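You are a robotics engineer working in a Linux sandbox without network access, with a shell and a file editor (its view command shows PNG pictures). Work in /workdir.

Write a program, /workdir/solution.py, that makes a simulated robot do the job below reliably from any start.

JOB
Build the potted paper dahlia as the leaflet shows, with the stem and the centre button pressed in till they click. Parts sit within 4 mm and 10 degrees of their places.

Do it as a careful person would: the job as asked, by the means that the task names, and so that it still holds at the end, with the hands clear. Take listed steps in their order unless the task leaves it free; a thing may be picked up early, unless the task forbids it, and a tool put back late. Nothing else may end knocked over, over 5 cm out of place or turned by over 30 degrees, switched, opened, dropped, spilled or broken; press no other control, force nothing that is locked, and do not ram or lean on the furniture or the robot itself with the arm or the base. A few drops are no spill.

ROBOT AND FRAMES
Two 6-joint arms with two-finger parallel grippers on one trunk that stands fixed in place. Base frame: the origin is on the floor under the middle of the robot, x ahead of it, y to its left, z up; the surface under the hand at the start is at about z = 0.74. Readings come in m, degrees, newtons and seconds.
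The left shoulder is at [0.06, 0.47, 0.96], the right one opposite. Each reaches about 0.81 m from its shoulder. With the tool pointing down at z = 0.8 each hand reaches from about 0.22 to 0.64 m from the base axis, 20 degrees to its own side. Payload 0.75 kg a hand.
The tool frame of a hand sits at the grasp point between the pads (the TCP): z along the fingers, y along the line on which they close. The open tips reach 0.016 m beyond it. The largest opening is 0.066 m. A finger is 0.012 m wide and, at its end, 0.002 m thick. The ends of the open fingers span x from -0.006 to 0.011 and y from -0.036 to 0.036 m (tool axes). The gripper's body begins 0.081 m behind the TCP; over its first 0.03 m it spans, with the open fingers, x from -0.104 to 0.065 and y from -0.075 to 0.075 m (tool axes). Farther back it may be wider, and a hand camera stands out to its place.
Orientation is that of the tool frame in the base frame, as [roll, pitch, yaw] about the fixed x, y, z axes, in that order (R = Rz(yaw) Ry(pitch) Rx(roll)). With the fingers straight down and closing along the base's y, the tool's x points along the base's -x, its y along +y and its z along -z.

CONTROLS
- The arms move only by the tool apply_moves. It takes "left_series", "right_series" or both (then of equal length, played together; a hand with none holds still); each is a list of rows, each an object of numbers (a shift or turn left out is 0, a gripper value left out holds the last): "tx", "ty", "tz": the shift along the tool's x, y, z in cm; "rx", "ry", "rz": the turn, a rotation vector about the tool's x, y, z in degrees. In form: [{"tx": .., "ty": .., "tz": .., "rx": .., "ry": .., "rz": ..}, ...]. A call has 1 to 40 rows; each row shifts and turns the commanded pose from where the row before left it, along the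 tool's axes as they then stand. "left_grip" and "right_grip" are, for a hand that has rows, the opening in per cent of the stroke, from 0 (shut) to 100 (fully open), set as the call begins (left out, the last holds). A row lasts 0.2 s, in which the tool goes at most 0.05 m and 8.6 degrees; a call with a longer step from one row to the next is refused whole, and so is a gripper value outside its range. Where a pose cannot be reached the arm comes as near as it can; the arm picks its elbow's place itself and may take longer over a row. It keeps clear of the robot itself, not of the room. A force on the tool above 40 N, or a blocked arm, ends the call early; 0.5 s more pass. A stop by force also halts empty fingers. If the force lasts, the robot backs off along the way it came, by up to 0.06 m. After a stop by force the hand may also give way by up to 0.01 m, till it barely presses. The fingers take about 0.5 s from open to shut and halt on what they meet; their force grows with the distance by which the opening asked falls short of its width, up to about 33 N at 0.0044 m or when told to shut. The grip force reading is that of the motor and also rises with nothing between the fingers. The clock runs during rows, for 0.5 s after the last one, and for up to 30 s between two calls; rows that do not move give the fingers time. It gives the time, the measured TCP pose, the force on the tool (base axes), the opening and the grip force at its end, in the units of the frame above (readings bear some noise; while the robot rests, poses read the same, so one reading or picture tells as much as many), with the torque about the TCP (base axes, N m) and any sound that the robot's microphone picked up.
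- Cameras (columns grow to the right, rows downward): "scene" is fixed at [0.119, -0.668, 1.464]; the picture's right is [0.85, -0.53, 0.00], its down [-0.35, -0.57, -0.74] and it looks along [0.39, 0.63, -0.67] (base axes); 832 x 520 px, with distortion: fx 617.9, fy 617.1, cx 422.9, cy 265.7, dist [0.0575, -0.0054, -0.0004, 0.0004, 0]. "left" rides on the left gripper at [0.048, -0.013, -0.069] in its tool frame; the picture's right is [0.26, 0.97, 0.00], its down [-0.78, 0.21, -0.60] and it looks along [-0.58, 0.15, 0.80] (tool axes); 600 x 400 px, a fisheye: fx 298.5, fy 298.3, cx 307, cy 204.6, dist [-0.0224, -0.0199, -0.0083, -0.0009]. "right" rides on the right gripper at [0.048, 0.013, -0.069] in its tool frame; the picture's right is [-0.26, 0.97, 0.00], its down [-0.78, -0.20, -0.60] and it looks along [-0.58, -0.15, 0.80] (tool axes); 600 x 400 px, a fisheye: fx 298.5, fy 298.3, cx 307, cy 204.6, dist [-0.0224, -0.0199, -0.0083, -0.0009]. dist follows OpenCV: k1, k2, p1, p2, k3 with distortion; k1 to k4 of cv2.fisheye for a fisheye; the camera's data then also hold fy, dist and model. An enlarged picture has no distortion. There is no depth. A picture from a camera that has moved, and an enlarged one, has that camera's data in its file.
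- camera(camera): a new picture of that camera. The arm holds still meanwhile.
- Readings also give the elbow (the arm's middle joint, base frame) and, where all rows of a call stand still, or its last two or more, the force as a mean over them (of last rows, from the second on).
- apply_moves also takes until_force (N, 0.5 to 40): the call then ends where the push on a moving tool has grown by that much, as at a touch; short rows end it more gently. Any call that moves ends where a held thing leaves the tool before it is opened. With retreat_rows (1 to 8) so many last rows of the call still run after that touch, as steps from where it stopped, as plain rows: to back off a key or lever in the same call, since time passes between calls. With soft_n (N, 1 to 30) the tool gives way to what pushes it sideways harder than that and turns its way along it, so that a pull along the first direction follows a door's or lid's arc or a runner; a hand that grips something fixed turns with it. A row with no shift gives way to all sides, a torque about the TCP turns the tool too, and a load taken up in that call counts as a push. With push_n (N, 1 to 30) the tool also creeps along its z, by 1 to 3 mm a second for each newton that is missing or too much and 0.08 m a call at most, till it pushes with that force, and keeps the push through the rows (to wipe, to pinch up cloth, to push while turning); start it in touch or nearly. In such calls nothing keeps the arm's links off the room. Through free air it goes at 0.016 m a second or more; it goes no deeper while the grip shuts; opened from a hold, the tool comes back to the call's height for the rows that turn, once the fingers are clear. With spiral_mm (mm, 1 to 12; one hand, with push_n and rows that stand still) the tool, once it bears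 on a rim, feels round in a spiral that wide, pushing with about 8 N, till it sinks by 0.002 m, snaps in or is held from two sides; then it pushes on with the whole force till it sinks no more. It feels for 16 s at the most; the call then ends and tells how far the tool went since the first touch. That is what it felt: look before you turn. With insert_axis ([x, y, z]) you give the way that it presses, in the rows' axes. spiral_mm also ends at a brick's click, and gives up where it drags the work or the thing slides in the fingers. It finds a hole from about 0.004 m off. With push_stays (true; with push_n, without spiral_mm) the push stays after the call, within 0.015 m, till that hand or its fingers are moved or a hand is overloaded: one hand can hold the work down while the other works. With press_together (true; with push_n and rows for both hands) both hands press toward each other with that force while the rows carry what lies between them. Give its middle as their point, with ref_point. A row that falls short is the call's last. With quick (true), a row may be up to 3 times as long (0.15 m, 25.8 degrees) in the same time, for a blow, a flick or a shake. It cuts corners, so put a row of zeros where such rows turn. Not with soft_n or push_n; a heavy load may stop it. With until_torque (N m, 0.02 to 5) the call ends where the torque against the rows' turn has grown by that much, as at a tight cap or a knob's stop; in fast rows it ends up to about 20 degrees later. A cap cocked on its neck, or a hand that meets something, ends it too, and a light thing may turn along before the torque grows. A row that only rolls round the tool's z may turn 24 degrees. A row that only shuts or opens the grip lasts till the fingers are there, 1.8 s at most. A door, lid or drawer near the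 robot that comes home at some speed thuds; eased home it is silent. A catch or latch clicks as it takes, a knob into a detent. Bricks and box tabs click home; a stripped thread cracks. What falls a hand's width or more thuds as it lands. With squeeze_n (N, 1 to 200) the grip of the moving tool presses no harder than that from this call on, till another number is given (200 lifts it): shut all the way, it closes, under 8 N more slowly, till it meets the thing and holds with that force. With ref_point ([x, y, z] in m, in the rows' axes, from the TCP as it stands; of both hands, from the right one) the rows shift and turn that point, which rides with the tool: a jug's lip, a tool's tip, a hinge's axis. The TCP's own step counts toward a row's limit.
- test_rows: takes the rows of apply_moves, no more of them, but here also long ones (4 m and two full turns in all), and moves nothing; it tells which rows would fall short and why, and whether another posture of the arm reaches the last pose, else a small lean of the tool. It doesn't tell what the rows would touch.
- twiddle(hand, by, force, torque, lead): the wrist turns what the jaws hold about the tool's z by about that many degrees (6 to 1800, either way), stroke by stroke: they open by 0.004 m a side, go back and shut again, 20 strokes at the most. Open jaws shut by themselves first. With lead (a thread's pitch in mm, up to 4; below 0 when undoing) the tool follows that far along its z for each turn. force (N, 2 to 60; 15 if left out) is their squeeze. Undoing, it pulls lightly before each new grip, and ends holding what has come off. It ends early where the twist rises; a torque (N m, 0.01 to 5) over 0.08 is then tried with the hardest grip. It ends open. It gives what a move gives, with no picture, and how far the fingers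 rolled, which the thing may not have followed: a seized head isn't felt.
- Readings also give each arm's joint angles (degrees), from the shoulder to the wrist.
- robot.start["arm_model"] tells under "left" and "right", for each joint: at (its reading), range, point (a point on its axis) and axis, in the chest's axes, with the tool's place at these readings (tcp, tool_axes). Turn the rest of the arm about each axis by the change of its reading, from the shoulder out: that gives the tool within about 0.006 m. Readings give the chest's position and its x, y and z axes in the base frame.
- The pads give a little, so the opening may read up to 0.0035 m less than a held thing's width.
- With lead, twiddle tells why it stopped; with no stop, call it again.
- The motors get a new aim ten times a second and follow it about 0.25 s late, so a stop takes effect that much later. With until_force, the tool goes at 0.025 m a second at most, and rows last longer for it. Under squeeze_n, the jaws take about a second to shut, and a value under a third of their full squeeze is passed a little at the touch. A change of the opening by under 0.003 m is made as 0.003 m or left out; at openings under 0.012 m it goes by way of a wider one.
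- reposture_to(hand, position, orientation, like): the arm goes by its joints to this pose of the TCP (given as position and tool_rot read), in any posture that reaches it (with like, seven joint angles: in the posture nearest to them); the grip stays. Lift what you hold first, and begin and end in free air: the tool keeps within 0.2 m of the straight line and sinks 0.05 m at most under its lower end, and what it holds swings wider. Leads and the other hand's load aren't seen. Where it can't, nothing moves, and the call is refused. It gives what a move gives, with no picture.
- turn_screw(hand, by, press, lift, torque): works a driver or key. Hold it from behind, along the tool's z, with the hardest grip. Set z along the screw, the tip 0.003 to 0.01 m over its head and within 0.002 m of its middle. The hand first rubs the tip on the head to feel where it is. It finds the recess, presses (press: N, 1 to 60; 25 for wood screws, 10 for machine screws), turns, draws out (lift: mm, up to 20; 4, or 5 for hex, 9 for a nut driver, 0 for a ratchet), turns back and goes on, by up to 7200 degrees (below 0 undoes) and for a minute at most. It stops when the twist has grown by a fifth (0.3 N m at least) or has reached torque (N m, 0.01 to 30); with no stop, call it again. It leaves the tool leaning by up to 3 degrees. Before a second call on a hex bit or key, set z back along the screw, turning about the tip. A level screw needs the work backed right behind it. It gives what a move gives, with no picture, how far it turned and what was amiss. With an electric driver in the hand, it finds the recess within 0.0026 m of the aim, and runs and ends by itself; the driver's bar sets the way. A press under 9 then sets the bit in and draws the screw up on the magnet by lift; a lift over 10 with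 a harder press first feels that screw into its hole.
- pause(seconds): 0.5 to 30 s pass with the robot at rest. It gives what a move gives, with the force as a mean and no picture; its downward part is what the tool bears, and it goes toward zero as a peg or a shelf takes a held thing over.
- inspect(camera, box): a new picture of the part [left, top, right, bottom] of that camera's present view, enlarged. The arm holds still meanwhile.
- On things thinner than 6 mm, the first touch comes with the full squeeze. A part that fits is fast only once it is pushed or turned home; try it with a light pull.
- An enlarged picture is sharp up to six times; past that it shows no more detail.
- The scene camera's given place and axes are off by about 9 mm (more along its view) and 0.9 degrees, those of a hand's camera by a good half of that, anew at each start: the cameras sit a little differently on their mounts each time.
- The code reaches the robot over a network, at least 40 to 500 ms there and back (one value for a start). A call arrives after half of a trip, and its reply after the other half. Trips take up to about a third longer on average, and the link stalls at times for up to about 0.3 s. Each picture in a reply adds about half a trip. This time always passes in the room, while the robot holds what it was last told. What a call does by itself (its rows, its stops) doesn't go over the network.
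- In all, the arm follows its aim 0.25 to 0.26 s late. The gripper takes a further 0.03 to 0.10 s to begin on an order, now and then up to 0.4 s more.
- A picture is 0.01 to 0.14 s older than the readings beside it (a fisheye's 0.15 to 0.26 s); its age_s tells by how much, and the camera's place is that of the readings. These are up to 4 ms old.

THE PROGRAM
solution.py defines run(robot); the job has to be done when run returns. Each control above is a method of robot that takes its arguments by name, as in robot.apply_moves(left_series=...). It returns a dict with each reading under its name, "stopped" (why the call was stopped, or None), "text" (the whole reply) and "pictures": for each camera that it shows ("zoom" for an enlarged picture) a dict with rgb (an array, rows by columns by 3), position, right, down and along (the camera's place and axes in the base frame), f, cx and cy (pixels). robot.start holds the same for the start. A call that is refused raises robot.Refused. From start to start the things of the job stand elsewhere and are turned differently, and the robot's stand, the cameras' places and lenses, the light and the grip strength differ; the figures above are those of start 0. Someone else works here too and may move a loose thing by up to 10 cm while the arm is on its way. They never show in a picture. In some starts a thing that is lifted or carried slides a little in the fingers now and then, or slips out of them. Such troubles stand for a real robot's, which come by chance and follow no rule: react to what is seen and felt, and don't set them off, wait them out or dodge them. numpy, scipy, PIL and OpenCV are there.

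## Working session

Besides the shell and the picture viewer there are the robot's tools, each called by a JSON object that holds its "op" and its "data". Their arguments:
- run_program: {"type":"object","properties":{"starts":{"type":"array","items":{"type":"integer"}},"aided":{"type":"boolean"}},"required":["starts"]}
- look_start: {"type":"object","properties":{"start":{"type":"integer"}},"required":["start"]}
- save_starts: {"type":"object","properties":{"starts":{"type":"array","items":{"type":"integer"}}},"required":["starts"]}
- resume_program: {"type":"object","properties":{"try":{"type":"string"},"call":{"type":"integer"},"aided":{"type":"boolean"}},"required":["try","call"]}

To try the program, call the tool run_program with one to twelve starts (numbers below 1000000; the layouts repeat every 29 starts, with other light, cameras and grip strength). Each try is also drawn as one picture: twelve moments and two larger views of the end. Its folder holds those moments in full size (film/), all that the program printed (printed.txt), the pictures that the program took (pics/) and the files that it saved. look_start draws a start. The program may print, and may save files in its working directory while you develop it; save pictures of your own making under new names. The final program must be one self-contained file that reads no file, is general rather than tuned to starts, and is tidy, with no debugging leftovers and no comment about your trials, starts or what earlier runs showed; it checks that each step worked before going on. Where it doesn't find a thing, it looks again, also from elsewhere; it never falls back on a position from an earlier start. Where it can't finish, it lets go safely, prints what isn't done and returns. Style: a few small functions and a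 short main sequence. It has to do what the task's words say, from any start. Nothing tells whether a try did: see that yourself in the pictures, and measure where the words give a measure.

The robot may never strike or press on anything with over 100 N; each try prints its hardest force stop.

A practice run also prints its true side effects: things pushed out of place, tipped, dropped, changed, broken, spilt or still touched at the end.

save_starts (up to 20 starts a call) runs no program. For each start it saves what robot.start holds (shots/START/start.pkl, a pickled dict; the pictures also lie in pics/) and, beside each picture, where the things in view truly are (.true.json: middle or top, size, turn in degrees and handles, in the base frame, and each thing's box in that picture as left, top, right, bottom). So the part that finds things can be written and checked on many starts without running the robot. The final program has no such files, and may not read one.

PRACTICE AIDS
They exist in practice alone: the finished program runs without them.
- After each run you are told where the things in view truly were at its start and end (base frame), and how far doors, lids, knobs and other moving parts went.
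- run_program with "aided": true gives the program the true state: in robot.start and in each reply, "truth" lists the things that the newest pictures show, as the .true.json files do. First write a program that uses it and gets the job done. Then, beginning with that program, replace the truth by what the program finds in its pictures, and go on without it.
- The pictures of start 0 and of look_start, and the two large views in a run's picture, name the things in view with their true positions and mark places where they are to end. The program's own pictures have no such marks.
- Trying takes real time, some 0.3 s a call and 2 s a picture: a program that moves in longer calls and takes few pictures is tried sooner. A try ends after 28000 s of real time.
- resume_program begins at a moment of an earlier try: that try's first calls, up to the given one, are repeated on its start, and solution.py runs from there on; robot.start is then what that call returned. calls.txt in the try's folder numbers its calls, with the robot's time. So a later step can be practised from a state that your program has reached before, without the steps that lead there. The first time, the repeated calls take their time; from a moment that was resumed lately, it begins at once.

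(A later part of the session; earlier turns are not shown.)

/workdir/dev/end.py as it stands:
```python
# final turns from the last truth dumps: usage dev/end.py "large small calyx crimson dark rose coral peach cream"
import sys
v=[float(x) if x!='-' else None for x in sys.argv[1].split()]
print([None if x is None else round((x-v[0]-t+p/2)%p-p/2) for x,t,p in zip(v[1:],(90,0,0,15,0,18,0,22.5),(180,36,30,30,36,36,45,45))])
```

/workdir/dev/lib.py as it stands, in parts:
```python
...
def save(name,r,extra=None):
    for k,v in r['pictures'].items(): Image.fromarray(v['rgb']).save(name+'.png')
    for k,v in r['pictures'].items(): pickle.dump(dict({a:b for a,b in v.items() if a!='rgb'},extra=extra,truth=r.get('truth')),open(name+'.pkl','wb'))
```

{"op": "run_program", "data": {"starts": [175,184,185,186,187,188,189,190,191,192,193,194]}}

```text
start 175: the program ran to its end; ended at 2090 s after 1578 calls; force stops 0; side effects: none; picture: runs/056_start175/film.png
truly, at the start (base frame, m): weighted clay pot middle [0.457, 0.021, 0.765], turned -91.0 degrees; felt soil disc middle [0.342, 0.018, 0.745], turned 107.0 degrees; stem sleeve middle [0.339, -0.105, 0.75], turned -48.0 degrees; large leaf pair middle [0.582, 0.194, 0.746], turned 86.0 degrees; stem sleeve middle [0.497, 0.161, 0.75], turned -167.0 degrees; small leaf pair middle [0.466, -0.249, 0.746], turned -102.0 degrees; stem sleeve middle [0.267, -0.013, 0.75], turned -40.0 degrees; star calyx middle [0.258, 0.078, 0.746], turned 108.0 degrees; crimson petal ring middle [0.353, 0.26, 0.745], turned -83.0 degrees; dark pink petal ring middle [0.621, -0.246, 0.746], turned 10.0 degrees; rose pink petal ring middle [0.294, -0.222, 0.748], turned -95.0 degrees; coral petal ring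 middle [0.486, 0.266, 0.749], turned -2.0 degrees; peach petal ring middle [0.494, -0.127, 0.749], turned -163.0 degrees; cream petal ring middle [0.443, 0.144, 0.749], turned 81.0 degrees; stamen ring middle [0.269, -0.058, 0.745], turned -131.0 degrees; flower stem middle [0.567, 0.004, 0.858], turned -11.0 degrees
truly, at the end (base frame, m): weighted clay pot middle [0.457, 0.021, 0.765], turned -91.0 degrees; felt soil disc middle [0.457, 0.021, 0.795], turned 93.0 degrees; stem sleeve middle [0.457, 0.021, 0.811], turned -19.0 degrees; large leaf pair middle [0.457, 0.021, 0.827], turned 60.0 degrees; small leaf pair middle [0.457, 0.021, 0.858], turned -30.0 degrees; stem sleeve middle [0.457, 0.021, 0.843], turned -9.0 degrees; crimson petal ring middle [0.457, 0.021, 0.901], turned -60.0 degrees; dark pink petal ring middle [0.457, 0.021, 0.912], turned 46.0 degrees; rose pink petal ring middle [0.457, 0.021, 0.924], turned -121.0 degrees; coral petal ring middle [0.457, 0.021, 0.935], turned 6.0 degrees; peach petal ring middle [0.457, 0.021, 0.945], turned -166.0 degrees; cream petal ring middle [0.457, 0.021, 0.955], turned 82.0 degrees; stamen ring middle [0.457, 0.021, 0.961], turned 170.0 degrees; flower stem middle [0.457, 0.021, 0.866], turned -17.0 degrees; centre button middle [0.457, 0.021, 0.978], turned -93.0 degrees
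Starting over, because the stamen ring is not in its place.
The dahlia is built.

start 184: the program ran to its end; ended at 2094 s after 1618 calls; force stops 0; side effects: none; picture: runs/056_start184/film.png
truly, at the start (base frame, m): weighted clay pot middle [0.494, 0.061, 0.765], turned -91.0 degrees; felt soil disc middle [0.401, 0.107, 0.745], turned -165.0 degrees; stem sleeve middle [0.292, 0.024, 0.75], turned 104.0 degrees; large leaf pair middle [0.647, 0.253, 0.746], turned 106.0 degrees; stem sleeve middle [0.377, -0.041, 0.75], turned 92.0 degrees; small leaf pair middle [0.464, -0.171, 0.746], turned -98.0 degrees; stem sleeve middle [0.331, 0.033, 0.75], turned -142.0 degrees; star calyx middle [0.394, 0.196, 0.746], turned 6.0 degrees; crimson petal ring middle [0.374, 0.312, 0.745], turned -91.0 degrees; dark pink petal ring middle [0.575, -0.193, 0.746], turned -71.0 degrees; rose pink petal ring middle [0.365, -0.165, 0.748], turned -68.0 degrees; coral petal ring middle [0.512, 0.235, 0.749], turned 143.0 degrees; peach petal ring middle [0.443, -0.049, 0.749], turned 93.0 degrees; cream petal ring middle [0.594, 0.049, 0.749], turned -82.0 degrees; stamen ring middle [0.325, -0.268, 0.745], turned 81.0 degrees; flower stem middle [0.618, 0.13, 0.858], turned -3.0 degrees
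truly, at the end (base frame, m): weighted clay pot middle [0.494, 0.061, 0.765], turned -91.0 degrees; felt soil disc middle [0.495, 0.061, 0.795], turned 178.0 degrees; stem sleeve middle [0.495, 0.06, 0.874], turned 146.0 degrees; large leaf pair middle [0.494, 0.061, 0.827], turned 136.0 degrees; stem sleeve middle [0.494, 0.061, 0.811], turned 99.0 degrees; small leaf pair middle [0.494, 0.06, 0.858], turned -134.0 degrees; stem sleeve middle [0.495, 0.061, 0.843], turned -108.0 degrees; star calyx middle [0.497, 0.062, 0.89], turned 28.0 degrees; crimson petal ring middle [0.494, 0.061, 0.901], turned -75.0 degrees; dark pink petal ring middle [0.494, 0.061, 0.912], turned -90.0 degrees; rose pink petal ring middle [0.494, 0.061, 0.924], turned -80.0 degrees; coral petal ring middle [0.495, 0.061, 0.935], turned 154.0 degrees; peach petal ring middle [0.495, 0.061, 0.945], turned 91.0 degrees; cream petal ring middle [0.495, 0.061, 0.955], turned -69.0 degrees; stamen ring middle [0.495, 0.061, 0.961], turned 55.0 degrees; flower stem middle [0.494, 0.061, 0.866], turned 0.0 degrees
Starting over, because the crimson ring is not in its place.
The dahlia is built.

start 185: the program ran to its end; ended at 2475 s after 1831 calls; force stops 0; side effects: none; picture: runs/056_start185/film.png
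truly, at the start (base frame, m): weighted clay pot middle [0.454, 0.099, 0.765], turned -14.0 degrees; felt soil disc middle [0.295, -0.104, 0.745], turned -1.0 degrees; stem sleeve middle [0.353, -0.034, 0.75], turned 21.0 degrees; large leaf pair middle [0.599, 0.289, 0.746], turned 1.0 degrees; stem sleeve middle [0.432, -0.009, 0.75], turned 162.0 degrees; small leaf pair middle [0.398, -0.157, 0.746], turned -92.0 degrees; stem sleeve middle [0.332, 0.051, 0.75], turned 152.0 degrees; star calyx middle [0.27, 0.11, 0.746], turned -165.0 degrees; crimson petal ring middle [0.307, 0.269, 0.745], turned -94.0 degrees; dark pink petal ring middle [0.526, -0.204, 0.746], turned 99.0 degrees; rose pink petal ring middle [0.277, -0.273, 0.748], turned 108.0 degrees; coral petal ring middle [0.455, 0.292, 0.749], turned 98.0 degrees; peach petal ring middle [0.543, -0.008, 0.749], turned 86.0 degrees; cream petal ring middle [0.599, 0.193, 0.749], turned 16.0 degrees; stamen ring middle [0.245, -0.005, 0.745], turned -36.0 degrees; flower stem middle [0.56, 0.11, 0.858], turned 17.0 degrees
truly, at the end (base frame, m): weighted clay pot middle [0.454, 0.099, 0.765], turned -14.0 degrees; felt soil disc middle [0.454, 0.099, 0.795], turned 25.0 degrees; stem sleeve middle [0.454, 0.099, 0.843], turned 15.0 degrees; large leaf pair middle [0.454, 0.099, 0.827], turned 31.0 degrees; stem sleeve middle [0.454, 0.099, 0.811], turned 168.0 degrees; small leaf pair middle [0.454, 0.099, 0.858], turned -58.0 degrees; stem sleeve middle [0.455, 0.099, 0.874], turned -175.0 degrees; crimson petal ring middle [0.455, 0.099, 0.901], turned -58.0 degrees; dark pink petal ring middle [0.454, 0.099, 0.912], turned 77.0 degrees; rose pink petal ring middle [0.454, 0.099, 0.924],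 turned 62.0 degrees; coral petal ring middle [0.454, 0.099, 0.935], turned 45.0 degrees; peach petal ring middle [0.454, 0.099, 0.945], turned 74.0 degrees; cream petal ring middle [0.454, 0.099, 0.955], turned 7.0 degrees; stamen ring middle [0.454, 0.099, 0.961], turned 33.0 degrees; flower stem middle [0.454, 0.099, 0.866], turned 7.0 degrees; centre button middle [0.454, 0.099, 0.978], turned 153.0 degrees
Starting over, because the crimson ring is not in its place.
Starting over, because the part lies turned too far in the fingers.
Starting over, because the part lies turned too far in the fingers.
The dahlia is built.

start 186: the program ran to its end; ended at 1780 s after 1554 calls; force stops 0; side effects: none; picture: runs/056_start186/film.png
truly, at the start (base frame, m): weighted clay pot middle [0.422, -0.032, 0.765], turned 71.0 degrees; felt soil disc middle [0.299, -0.103, 0.745], turned 16.0 degrees; stem sleeve middle [0.296, 0.067, 0.75], turned -160.0 degrees; large leaf pair middle [0.534, 0.194, 0.746], turned -83.0 degrees; stem sleeve middle [0.529, -0.078, 0.75], turned 74.0 degrees; small leaf pair middle [0.389, -0.238, 0.746], turned -73.0 degrees; stem sleeve middle [0.474, 0.053, 0.75], turned 175.0 degrees; star calyx middle [0.217, -0.053, 0.746], turned -173.0 degrees; crimson petal ring middle [0.25, 0.197, 0.745], turned -110.0 degrees; dark pink petal ring middle [0.521, -0.325, 0.746], turned 158.0 degrees; rose pink petal ring middle [0.249, -0.23, 0.748], turned 160.0 degrees; coral petal ring middle [0.395, 0.244, 0.749], turned -170.0 degrees; peach petal ring middle [0.534, -0.152, 0.749], turned 168.0 degrees; cream petal ring middle [0.408, 0.147, 0.749], turned 16.0 degrees; stamen ring middle [0.364, -0.127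, 0.745], turned 11.0 degrees; flower stem middle [0.557, 0.035, 0.858], turned 16.0 degrees
truly, at the end (base frame, m): weighted clay pot middle [0.422, -0.032, 0.765], turned 71.0 degrees; felt soil disc middle [0.422, -0.033, 0.795], turned 46.0 degrees; stem sleeve middle [0.421, -0.032, 0.874], turned -90.0 degrees; large leaf pair middle [0.421, -0.032, 0.827], turned -119.0 degrees; stem sleeve middle [0.421, -0.032, 0.843], turned 61.0 degrees; small leaf pair middle [0.421, -0.032, 0.858], turned -29.0 degrees; stem sleeve middle [0.422, -0.033, 0.811], turned 162.0 degrees; crimson petal ring middle [0.421, -0.032, 0.901], turned -58.0 degrees; dark pink petal ring middle [0.422, -0.033, 0.912], turned 166.0 degrees; rose pink petal ring middle [0.422, -0.032, 0.924], turned 133.0 degrees; coral petal ring middle [0.422, -0.032, 0.935], turned -137.0 degrees; peach petal ring middle [0.422, -0.032, 0.945], turned 150.0 degrees; cream petal ring middle [0.422, -0.033, 0.955], turned 39.0 degrees; stamen ring middle [0.422, -0.033, 0.961], turned -16.0 degrees; flower stem middle [0.422, -0.032, 0.866], turned 2.0 degrees; centre button middle [0.422, -0.032, 0.978], turned -29.0 degrees
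Starting over, because the felt disc is not in its place.
The dahlia is built.

start 187: the program ran to its end; ended at 2018 s after 1634 calls; force stops 0; side effects: none; picture: runs/056_start187/film.png
truly, at the start (base frame, m): weighted clay pot middle [0.477, 0.074, 0.765], turned -104.0 degrees; felt soil disc middle [0.302, 0.202, 0.745], turned 168.0 degrees; stem sleeve middle [0.3, -0.111, 0.75], turned 167.0 degrees; large leaf pair middle [0.603, 0.363, 0.746], turned 37.0 degrees; stem sleeve middle [0.568, 0.038, 0.75], turned 39.0 degrees; small leaf pair middle [0.404, -0.202, 0.746], turned -89.0 degrees; stem sleeve middle [0.383, 0.02, 0.75], turned 83.0 degrees; star calyx middle [0.575, 0.234, 0.746], turned -119.0 degrees; crimson petal ring middle [0.287, 0.322, 0.745], turned -89.0 degrees; dark pink petal ring middle [0.575, -0.189, 0.746], turned -14.0 degrees; rose pink petal ring middle [0.311, -0.197, 0.748], turned 103.0 degrees; coral petal ring middle [0.442, 0.317, 0.749], turned -89.0 degrees; peach petal ring middle [0.515, -0.052, 0.749], turned -32.0 degrees; cream petal ring middle [0.452, 0.203, 0.749], turned -143.0 degrees; stamen ring middle [0.605, -0.004, 0.745], turned 126.0 degrees; flower stem middle [0.609, 0.127, 0.858], turned 3.0 degrees
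truly, at the end (base frame, m): weighted clay pot middle [0.478, 0.074, 0.765], turned -104.0 degrees; felt soil disc middle [0.478, 0.074, 0.795], turned -158.0 degrees; stem sleeve middle [0.478, 0.074, 0.811], turned 178.0 degrees; large leaf pair middle [0.478, 0.073, 0.827], turned -30.0 degrees; small leaf pair middle [0.478, 0.073, 0.858], turned -120.0 degrees; stem sleeve middle [0.478, 0.073, 0.843], turned 105.0 degrees; crimson petal ring middle [0.478, 0.074, 0.901], turned -57.0 degrees; dark pink petal ring middle [0.478, 0.074, 0.912], turned 45.0 degrees; rose pink petal ring middle [0.478, 0.074, 0.924], turned 114.0 degrees; coral petal ring middle [0.478, 0.074, 0.935], turned -87.0 degrees; peach petal ring middle [0.478, 0.074, 0.945], turned -30.0 degrees; cream petal ring middle [0.478, 0.074, 0.955], turned -140.0 degrees; stamen ring middle [0.478, 0.074, 0.961], turned 130.0 degrees; flower stem middle [0.478, 0.074, 0.866], turned -14.0 degrees; centre button middle [0.478, 0.074, 0.978], turned -17.0 degrees
Starting over, because the peach ring is not in its place.
The dahlia is built.

start 188: the program ran to its end; ended at 2018 s after 1568 calls; force stops 0; side effects: none; picture: runs/056_start188/film.png
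truly, at the start (base frame, m): weighted clay pot middle [0.46, -0.068, 0.765], turned -85.0 degrees; felt soil disc middle [0.329, -0.143, 0.745], turned -137.0 degrees; stem sleeve middle [0.297, -0.207, 0.75], turned 144.0 degrees; large leaf pair middle [0.583, 0.167, 0.746], turned -103.0 degrees; stem sleeve middle [0.572, 0.051, 0.75], turned -12.0 degrees; small leaf pair middle [0.413, -0.225, 0.746], turned -94.0 degrees; stem sleeve middle [0.464, -0.144, 0.75], turned -64.0 degrees; star calyx middle [0.35, 0.033, 0.746], turned -170.0 degrees; crimson petal ring middle [0.304, 0.156, 0.745], turned 15.0 degrees; dark pink petal ring middle [0.523, -0.331, 0.746], turned -160.0 degrees; rose pink petal ring middle [0.278, -0.336, 0.748], turned 95.0 degrees; coral petal ring middle [0.465, 0.167, 0.749], turned 53.0 degrees; peach petal ring middle [0.592, -0.191, 0.749], turned 42.0 degrees; cream petal ring middle [0.466, 0.054, 0.749], turned 49.0 degrees; stamen ring middle [0.49, -0.204, 0.745], turned 95.0 degrees; flower stem middle [0.584, -0.008, 0.858], turned 31.0 degrees
truly, at the end (base frame, m): weighted clay pot middle [0.461, -0.069, 0.765], turned -85.0 degrees; felt soil disc middle [0.46, -0.068, 0.795], turned -167.0 degrees; stem sleeve middle [0.461, -0.069, 0.843], turned 89.0 degrees; large leaf pair middle [0.461, -0.069, 0.827], turned -150.0 degrees; stem sleeve middle [0.461, -0.069, 0.874], turned 6.0 degrees; small leaf pair middle [0.461, -0.069, 0.858], turned -58.0 degrees; stem sleeve middle [0.461, -0.069, 0.811], turned -79.0 degrees; star calyx middle [0.459, -0.069, 0.89], turned 172.0 degrees; crimson petal ring middle [0.461, -0.069, 0.901], turned 2.0 degrees; dark pink petal ring middle [0.461, -0.069, 0.912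], turned -103.0 degrees; rose pink petal ring middle [0.46, -0.069, 0.924], turned 67.0 degrees; coral petal ring middle [0.461, -0.069, 0.935], turned 14.0 degrees; peach petal ring middle [0.461, -0.069, 0.945], turned 75.0 degrees; cream petal ring middle [0.46, -0.069, 0.955], turned 96.0 degrees; stamen ring middle [0.461, -0.069, 0.961], turned 96.0 degrees; flower stem middle [0.461, -0.069, 0.866], turned 23.0 degrees
Starting over, because the sleeve is not in its place.
The dahlia is built.

start 189: the program ran to its end; ended at 2636 s after 1881 calls; force stops 0; side effects: none; picture: runs/056_start189/film.png
truly, at the start (base frame, m): weighted clay pot middle [0.492, 0.077, 0.765], turned -95.0 degrees; felt soil disc middle [0.448, -0.037, 0.745], turned -113.0 degrees; stem sleeve middle [0.556, 0.167, 0.75], turned -51.0 degrees; large leaf pair middle [0.633, 0.287, 0.746], turned -80.0 degrees; stem sleeve middle [0.394, 0.194, 0.75], turned -97.0 degrees; small leaf pair middle [0.464, -0.156, 0.746], turned -67.0 degrees; stem sleeve middle [0.4, 0.101, 0.75], turned 16.0 degrees; star calyx middle [0.311, 0.188, 0.746], turned -109.0 degrees; crimson petal ring middle [0.339, 0.336, 0.745], turned -90.0 degrees; dark pink petal ring middle [0.624, -0.168, 0.746], turned 28.0 degrees; rose pink petal ring middle [0.342, -0.212, 0.748], turned -5.0 degrees; coral petal ring middle [0.485, 0.308, 0.749], turned -116.0 degrees; peach petal ring middle [0.33, 0.019, 0.749], turned 90.0 degrees; cream petal ring middle [0.491, 0.174, 0.749], turned -157.0 degrees; stamen ring middle [0.535, -0.044, 0.745], turned 50.0 degrees; flower stem middle [0.64, 0.064, 0.858], turned 11.0 degrees
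truly, at the end (base frame, m): weighted clay pot middle [0.492, 0.076, 0.765], turned -95.0 degrees; felt soil disc middle [0.492, 0.076, 0.795], turned -138.0 degrees; stem sleeve middle [0.492, 0.076, 0.811], turned -51.0 degrees; large leaf pair middle [0.492, 0.076, 0.827], turned -99.0 degrees; stem sleeve middle [0.492, 0.076, 0.874], turned -146.0 degrees; small leaf pair middle [0.492, 0.076, 0.858], turned -11.0 degrees; stem sleeve middle [0.492, 0.077, 0.843], turned 11.0 degrees; star calyx middle [0.493, 0.074, 0.89], turned -64.0 degrees; crimson petal ring middle [0.492, 0.076, 0.901], turned -71.0 degrees; dark pink petal ring middle [0.492, 0.076, 0.912], turned 95.0 degrees; rose pink petal ring middle [0.492, 0.077, 0.924], turned 45.0 degrees; coral petal ring middle [0.492, 0.076, 0.935], turned -118.0 degrees; peach petal ring middle [0.492, 0.076, 0.945], turned 80.0 degrees; cream petal ring middle [0.492, 0.076, 0.955], turned -124.0 degrees; stamen ring middle [0.492, 0.076, 0.961], turned 106.0 degrees; flower stem middle [0.492, 0.076, 0.866], turned 4.0 degrees
Starting over, because the felt disc is not in its place.
The dahlia is built.

start 190: the program ran to its end; ended at 2454 s after 1704 calls; force stops 0; side effects: none; picture: runs/056_start190/film.png
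truly, at the start (base frame, m): weighted clay pot middle [0.445, 0.125, 0.765], turned -90.0 degrees; felt soil disc middle [0.295, 0.091, 0.745], turned 179.0 degrees; stem sleeve middle [0.376, 0.171, 0.75], turned -13.0 degrees; large leaf pair middle [0.592, 0.316, 0.746], turned 120.0 degrees; stem sleeve middle [0.272, 0.147, 0.75], turned -116.0 degrees; small leaf pair middle [0.601, -0.04, 0.746], turned -96.0 degrees; stem sleeve middle [0.458, -0.041, 0.75], turned 128.0 degrees; star calyx middle [0.559, 0.096, 0.746], turned 83.0 degrees; crimson petal ring middle [0.291, 0.375, 0.745], turned -87.0 degrees; dark pink petal ring middle [0.498, -0.145, 0.746], turned -103.0 degrees; rose pink petal ring middle [0.266, -0.032, 0.748], turned 91.0 degrees; coral petal ring middle [0.445, 0.404, 0.749], turned -17.0 degrees; peach petal ring middle [0.527, 0.008, 0.749], turned -3.0 degrees; cream petal ring middle [0.451, 0.295, 0.749], turned 83.0 degrees; stamen ring middle [0.465, -0.001, 0.745], turned 180.0 degrees; flower stem middle [0.626, 0.183, 0.858], turned 0.0 degrees
truly, at the end (base frame, m): weighted clay pot middle [0.445, 0.125, 0.765], turned -90.0 degrees; felt soil disc middle [0.445, 0.125, 0.795], turned -138.0 degrees; stem sleeve middle [0.445, 0.125, 0.843], turned -17.0 degrees; large leaf pair middle [0.444, 0.125, 0.827], turned 90.0 degrees; small leaf pair middle [0.445, 0.125, 0.858], turned -3.0 degrees; stem sleeve middle [0.445, 0.125, 0.874], turned 102.0 degrees; star calyx middle [0.443, 0.126, 0.89], turned 162.0 degrees; crimson petal ring middle [0.445, 0.125, 0.901], turned -60.0 degrees; dark pink petal ring middle [0.445, 0.125, 0.912], turned -75.0 degrees; rose pink petal ring middle [0.445, 0.125, 0.924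], turned 126.0 degrees; coral petal ring middle [0.445, 0.125, 0.935], turned -72.0 degrees; peach petal ring middle [0.445, 0.125, 0.945], turned 46.0 degrees; cream petal ring middle [0.445, 0.125, 0.955], turned 68.0 degrees; stamen ring middle [0.445, 0.125, 0.961], turned 145.0 degrees; flower stem middle [0.445, 0.125, 0.866], turned -37.0 degrees; centre button middle [0.445, 0.125, 0.978], turned -107.0 degrees
The dahlia is built.

start 191: the program ran to its end; ended at 1875 s after 1591 calls; force stops 0; side effects: none; picture: runs/056_start191/film.png
truly, at the start (base frame, m): weighted clay pot middle [0.467, -0.014, 0.765], turned -108.0 degrees; felt soil disc middle [0.328, -0.032, 0.745], turned -120.0 degrees; stem sleeve middle [0.27, 0.16, 0.75], turned -38.0 degrees; large leaf pair middle [0.573, 0.226, 0.746], turned -113.0 degrees; stem sleeve middle [0.314, 0.1, 0.75], turned 8.0 degrees; small leaf pair middle [0.418, -0.169, 0.746], turned -93.0 degrees; stem sleeve middle [0.256, -0.037, 0.75], turned -72.0 degrees; star calyx middle [0.251, 0.097, 0.746], turned -55.0 degrees; crimson petal ring middle [0.324, 0.33, 0.745], turned 70.0 degrees; dark pink petal ring middle [0.537, -0.232, 0.746], turned 6.0 degrees; rose pink petal ring middle [0.316, -0.243, 0.748], turned 161.0 degrees; coral petal ring middle [0.462, 0.281, 0.749], turned 85.0 degrees; peach petal ring middle [0.591, -0.022, 0.749], turned 97.0 degrees; cream petal ring middle [0.412, 0.125, 0.749], turned 81.0 degrees; stamen ring middle [0.255, -0.078, 0.745], turned -44.0 degrees; flower stem middle [0.583, 0.091, 0.858], turned 8.0 degrees
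truly, at the end (base frame, m): weighted clay pot middle [0.467, -0.013, 0.765], turned -108.0 degrees; felt soil disc middle [0.468, -0.013, 0.795], turned -152.0 degrees; stem sleeve middle [0.468, -0.013, 0.874], turned -61.0 degrees; large leaf pair middle [0.468, -0.013, 0.827], turned -150.0 degrees; stem sleeve middle [0.468, -0.013, 0.811], turned -31.0 degrees; small leaf pair middle [0.467, -0.013, 0.858], turned -61.0 degrees; stem sleeve middle [0.467, -0.013, 0.843], turned -23.0 degrees; star calyx middle [0.467, -0.015, 0.89], turned -114.0 degrees; crimson petal ring middle [0.467, -0.013, 0.901], turned 89.0 degrees; dark pink petal ring middle [0.468, -0.013, 0.912], turned 44.0 degrees; rose pink petal ring middle [0.467, -0.013, 0.924], turned 137.0 degrees; coral petal ring middle [0.467, -0.013, 0.935], turned 12.0 degrees; peach petal ring middle [0.467, -0.013, 0.945], turned 121.0 degrees; cream petal ring middle [0.468, -0.013, 0.955], turned 10.0 degrees; stamen ring middle [0.467, -0.013, 0.961], turned -76.0 degrees; flower stem middle [0.467, -0.013, 0.866], turned -43.0 degrees
Starting over, because the sleeve is not in its place.
The dahlia is built.

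start 192: the program ran to its end; ended at 1816 s after 1577 calls; force stops 0; side effects: none; picture: runs/056_start192/film.png
truly, at the start (base frame, m): weighted clay pot middle [0.461, 0.056, 0.765], turned -80.0 degrees; felt soil disc middle [0.332, -0.092, 0.745], turned 124.0 degrees; stem sleeve middle [0.429, -0.086, 0.75], turned -52.0 degrees; large leaf pair middle [0.595, 0.244, 0.746], turned -92.0 degrees; stem sleeve middle [0.517, 0.168, 0.75], turned 46.0 degrees; small leaf pair middle [0.405, -0.226, 0.746], turned -101.0 degrees; stem sleeve middle [0.293, -0.015, 0.75], turned -12.0 degrees; star calyx middle [0.336, 0.145, 0.746], turned -103.0 degrees; crimson petal ring middle [0.291, 0.259, 0.745], turned -93.0 degrees; dark pink petal ring middle [0.519, -0.233, 0.746], turned 115.0 degrees; rose pink petal ring middle [0.278, -0.202, 0.748], turned -18.0 degrees; coral petal ring middle [0.478, 0.263, 0.749], turned 101.0 degrees; peach petal ring middle [0.598, -0.071, 0.749], turned -103.0 degrees; cream petal ring middle [0.304, 0.068, 0.749], turned -101.0 degrees; stamen ring middle [0.299, -0.289, 0.745], turned -19.0 degrees; flower stem middle [0.582, 0.078, 0.858], turned -11.0 degrees
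truly, at the end (base frame, m): weighted clay pot middle [0.462, 0.056, 0.765], turned -80.0 degrees; felt soil disc middle [0.462, 0.055, 0.795], turned 142.0 degrees; stem sleeve middle [0.462, 0.056, 0.811], turned -16.0 degrees; large leaf pair middle [0.462, 0.056, 0.827], turned -120.0 degrees; stem sleeve middle [0.462, 0.056, 0.874], turned 50.0 degrees; small leaf pair middle [0.462, 0.056, 0.858], turned -29.0 degrees; stem sleeve middle [0.462, 0.055, 0.843], turned 26.0 degrees; crimson petal ring middle [0.462, 0.056, 0.901], turned -59.0 degrees; dark pink petal ring middle [0.462, 0.055, 0.913], turned 105.0 degrees; rose pink petal ring middle [0.462, 0.056, 0.924], turned -48.0 degrees; coral petal ring middle [0.462, 0.056, 0.935], turned 114.0 degrees; peach petal ring middle [0.462, 0.056, 0.946], turned -74.0 degrees; cream petal ring middle [0.462, 0.056, 0.956], turned -102.0 degrees; stamen ring middle [0.462, 0.056, 0.961], turned -25.0 degrees; flower stem middle [0.462, 0.056, 0.866], turned -28.0 degrees; centre button middle [0.462, 0.056, 0.978], turned -100.0 degrees
The dahlia is built.

start 193: the program ran to its end; ended at 1979 s after 1533 calls; force stops 0; side effects: none; picture: runs/056_start193/film.png
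truly, at the start (base frame, m): weighted clay pot middle [0.365, 0.005, 0.765], turned 94.0 degrees; felt soil disc middle [0.211, -0.026, 0.745], turned -91.0 degrees; stem sleeve middle [0.406, -0.163, 0.75], turned 0.0 degrees; large leaf pair middle [0.553, 0.21, 0.746], turned -84.0 degrees; stem sleeve middle [0.262, -0.073, 0.75], turned 7.0 degrees; small leaf pair middle [0.292, -0.121, 0.746], turned 1.0 degrees; stem sleeve middle [0.494, -0.073, 0.75], turned 31.0 degrees; star calyx middle [0.208, 0.066, 0.746], turned -13.0 degrees; crimson petal ring middle [0.254, 0.236, 0.745], turned -86.0 degrees; dark pink petal ring middle [0.496, -0.19, 0.746], turned -175.0 degrees; rose pink petal ring middle [0.244, -0.252, 0.748], turned 167.0 degrees; coral petal ring middle [0.443, 0.296, 0.749], turned -109.0 degrees; peach petal ring middle [0.501, -0.006, 0.749], turned -99.0 degrees; cream petal ring middle [0.317, 0.116, 0.749], turned -114.0 degrees; stamen ring middle [0.273, -0.002, 0.745], turned 6.0 degrees; flower stem middle [0.481, 0.099, 0.858], turned 4.0 degrees
truly, at the end (base frame, m): weighted clay pot middle [0.366, 0.005, 0.765], turned 94.0 degrees; felt soil disc middle [0.366, 0.005, 0.795], turned -160.0 degrees; stem sleeve middle [0.366, 0.005, 0.843], turned 11.0 degrees; large leaf pair middle [0.366, 0.005, 0.827], turned -119.0 degrees; stem sleeve middle [0.366, 0.005, 0.874], turned -9.0 degrees; small leaf pair middle [0.366, 0.005, 0.858], turned -33.0 degrees; stem sleeve middle [0.366, 0.005, 0.811], turned 31.0 degrees; star calyx middle [0.367, 0.007, 0.89], turned 61.0 degrees; crimson petal ring middle [0.366, 0.005, 0.901], turned -62.0 degrees; dark pink petal ring middle [0.366, 0.005, 0.912], turned -134.0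 degrees; rose pink petal ring middle [0.366, 0.005, 0.924], turned 132.0 degrees; coral petal ring middle [0.366, 0.005, 0.935], turned -173.0 degrees; peach petal ring middle [0.366, 0.005, 0.945], turned -121.0 degrees; cream petal ring middle [0.366, 0.005, 0.955], turned -96.0 degrees; stamen ring middle [0.366, 0.005, 0.961], turned 10.0 degrees; flower stem middle [0.366, 0.005, 0.866], turned -11.0 degrees
Starting over, because the stamen ring is not in its place.
The dahlia is built.

start 194: the program ran to its end; ended at 1965 s after 1602 calls; force stops 0; side effects: none; picture: runs/056_start194/film.png
truly, at the start (base frame, m): weighted clay pot middle [0.511, 0.187, 0.765], turned 103.0 degrees; felt soil disc middle [0.496, -0.004, 0.745], turned 66.0 degrees; stem sleeve middle [0.438, 0.092, 0.75], turned -43.0 degrees; large leaf pair middle [0.604, 0.284, 0.746], turned 88.0 degrees; stem sleeve middle [0.522, 0.062, 0.75], turned 9.0 degrees; small leaf pair middle [0.478, -0.239, 0.746], turned 102.0 degrees; stem sleeve middle [0.294, 0.035, 0.75], turned 120.0 degrees; star calyx middle [0.296, 0.193, 0.746], turned 175.0 degrees; crimson petal ring middle [0.357, 0.323, 0.745], turned -92.0 degrees; dark pink petal ring middle [0.59, -0.155, 0.746], turned 103.0 degrees; rose pink petal ring middle [0.347, -0.175, 0.748], turned -39.0 degrees; coral petal ring middle [0.495, 0.354, 0.749], turned -36.0 degrees; peach petal ring middle [0.468, -0.114, 0.749], turned -172.0 degrees; cream petal ring middle [0.579, 0.03, 0.749], turned 8.0 degrees; stamen ring middle [0.35, 0.055, 0.745], turned 37.0 degrees; flower stem middle [0.653, 0.16, 0.858], turned 5.0 degrees
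truly, at the end (base frame, m): weighted clay pot middle [0.512, 0.187, 0.765], turned 103.0 degrees; felt soil disc middle [0.512, 0.187, 0.795], turned 80.0 degrees; stem sleeve middle [0.512, 0.186, 0.843], turned -45.0 degrees; large leaf pair middle [0.512, 0.186, 0.827], turned 90.0 degrees; stem sleeve middle [0.512, 0.187, 0.811], turned 16.0 degrees; small leaf pair middle [0.512, 0.187, 0.858], turned -180.0 degrees; crimson petal ring middle [0.512, 0.187, 0.901], turned -121.0 degrees; dark pink petal ring middle [0.512, 0.187, 0.912], turned -166.0 degrees; rose pink petal ring middle [0.512, 0.187, 0.924], turned -18.0 degrees; coral petal ring middle [0.512, 0.187, 0.935], turned -37.0 degrees; peach petal ring middle [0.512, 0.187, 0.945], turned -136.0 degrees; cream petal ring middle [0.512, 0.187, 0.955], turned 114.0 degrees; stamen ring middle [0.512, 0.187, 0.961], turned 74.0 degrees; flower stem middle [0.512, 0.187, 0.866], turned 12.0 degrees; centre button middle [0.512, 0.187, 0.978], turned -14.0 degrees
The dahlia is built.
```

```bash
cd /workdir; cmp solution.py final_056.py && echo same; 
for l in "175:60 -30 - -60 46 -121 6 -166 82" "184:136 -134 28 -75 -90 -80 154 91 -69" "185:31 -58 - -58 77 62 45 74 7" "186:-119 -29 - -58 166 133 -137 150 39" "187:-30 -120 - -57 45 114 -87 -30 -140" "188:-150 -58 172 2 -103 67 14 75 96" "189:-99 -11 -64 -71 95 45 -118 80 -124" "190:90 -3 162 -60 -75 126 -72 46 68" "191:-150 -61 -114 89 44 137 12 121 10" "192:-120 -29 - -59 105 -48 114 -74 -102" "193:-119 -33 61 -62 -134 132 -173 -121 -96" "194:90 -180 - -121 -166 -18 -37 -136 114"; do echo -n "${l%%:*} "; python dev/end.py "${l#*:}"; done
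python - <<'E'
from PIL import Image, ImageDraw
import glob
o=Image.new('RGB',(1920,800))
for i,s in enumerate((184,188,189,191,193,185)):
    im=Image.open(sorted(glob.glob(f'runs/056_start{s}/film/*.png'))[-1]).convert('RGB'); ImageDraw.Draw(im).text((5,5),str(s),fill='red'); o.paste(im,(i%3*640,i//3*400))
o.save('view/ends056.png')
E
```

```text
same
175 [0, None, 0, 1, -1, 0, -1, 0]
184 [0, 0, -1, -1, 0, 0, 0, -2]
185 [1, None, 1, 1, -5, -4, -2, -2]
186 [0, None, 1, 0, 0, 0, -1, 0]
187 [0, None, 3, 0, 0, -3, 0, 2]
188 [2, -2, 2, 2, 1, 2, 0, -2]
189 [-2, -1, -2, -1, 0, -1, -1, -2]
190 [-3, 0, 0, 0, 0, 0, 1, 0]
191 [-1, 0, -1, -1, -1, 0, 1, 2]
192 [1, None, 1, 0, 0, 0, 1, -4]
193 [-4, 0, -3, 0, -1, 0, -2, 0]
194 [0, None, -1, -1, 0, -1, -1, 2]
```

View /workdir/view/ends056.png

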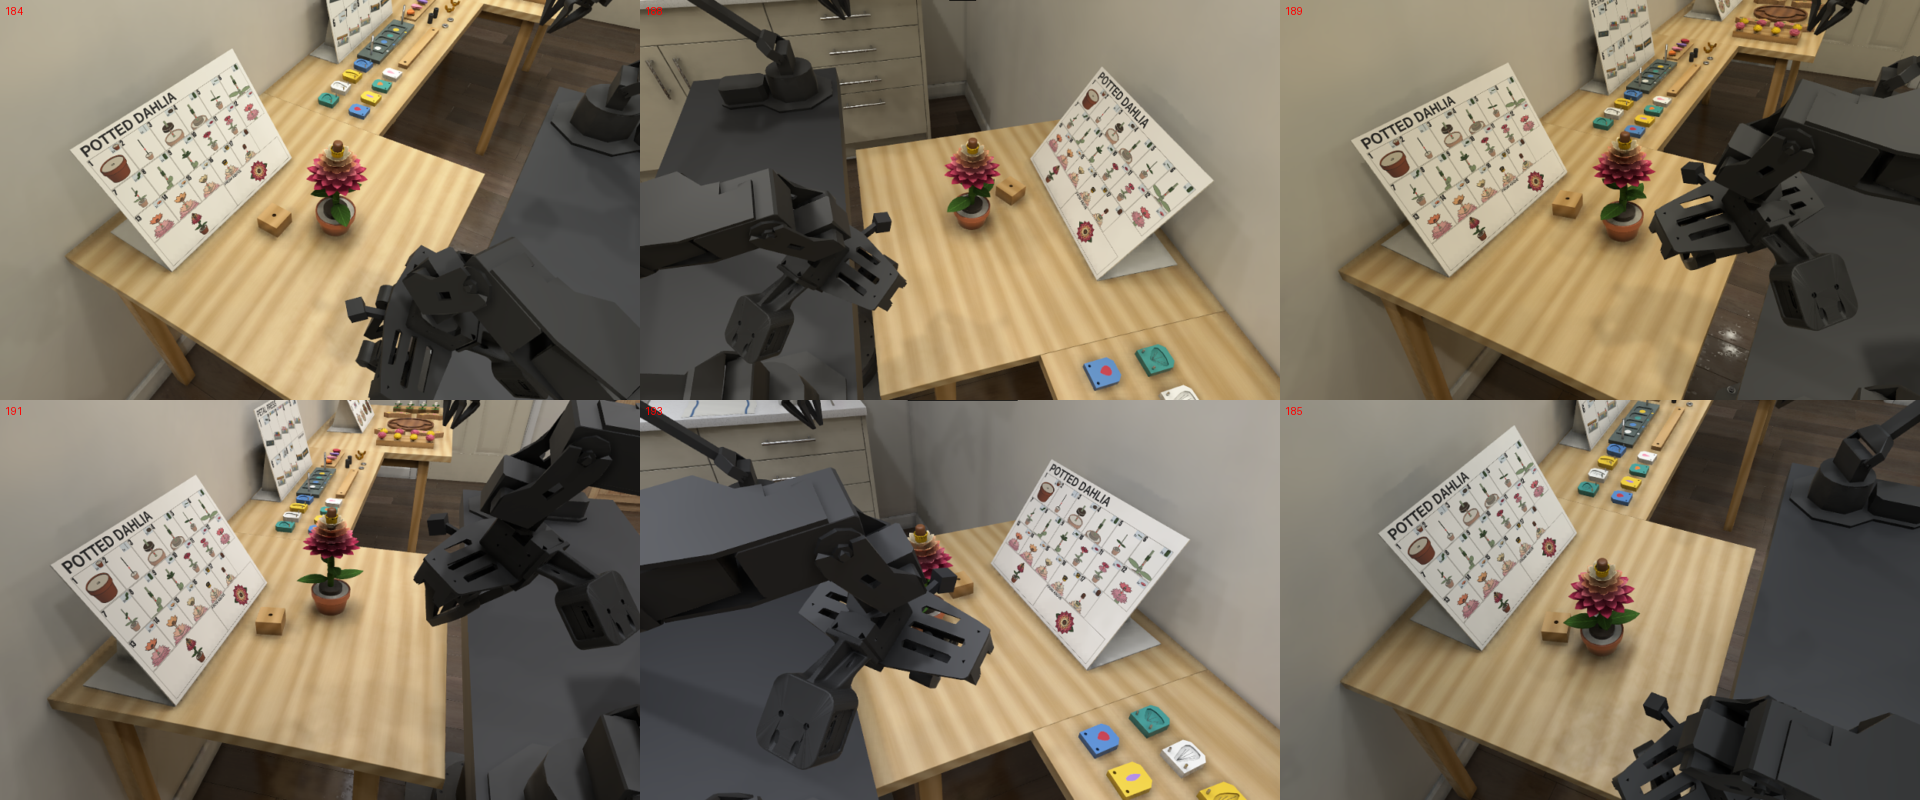

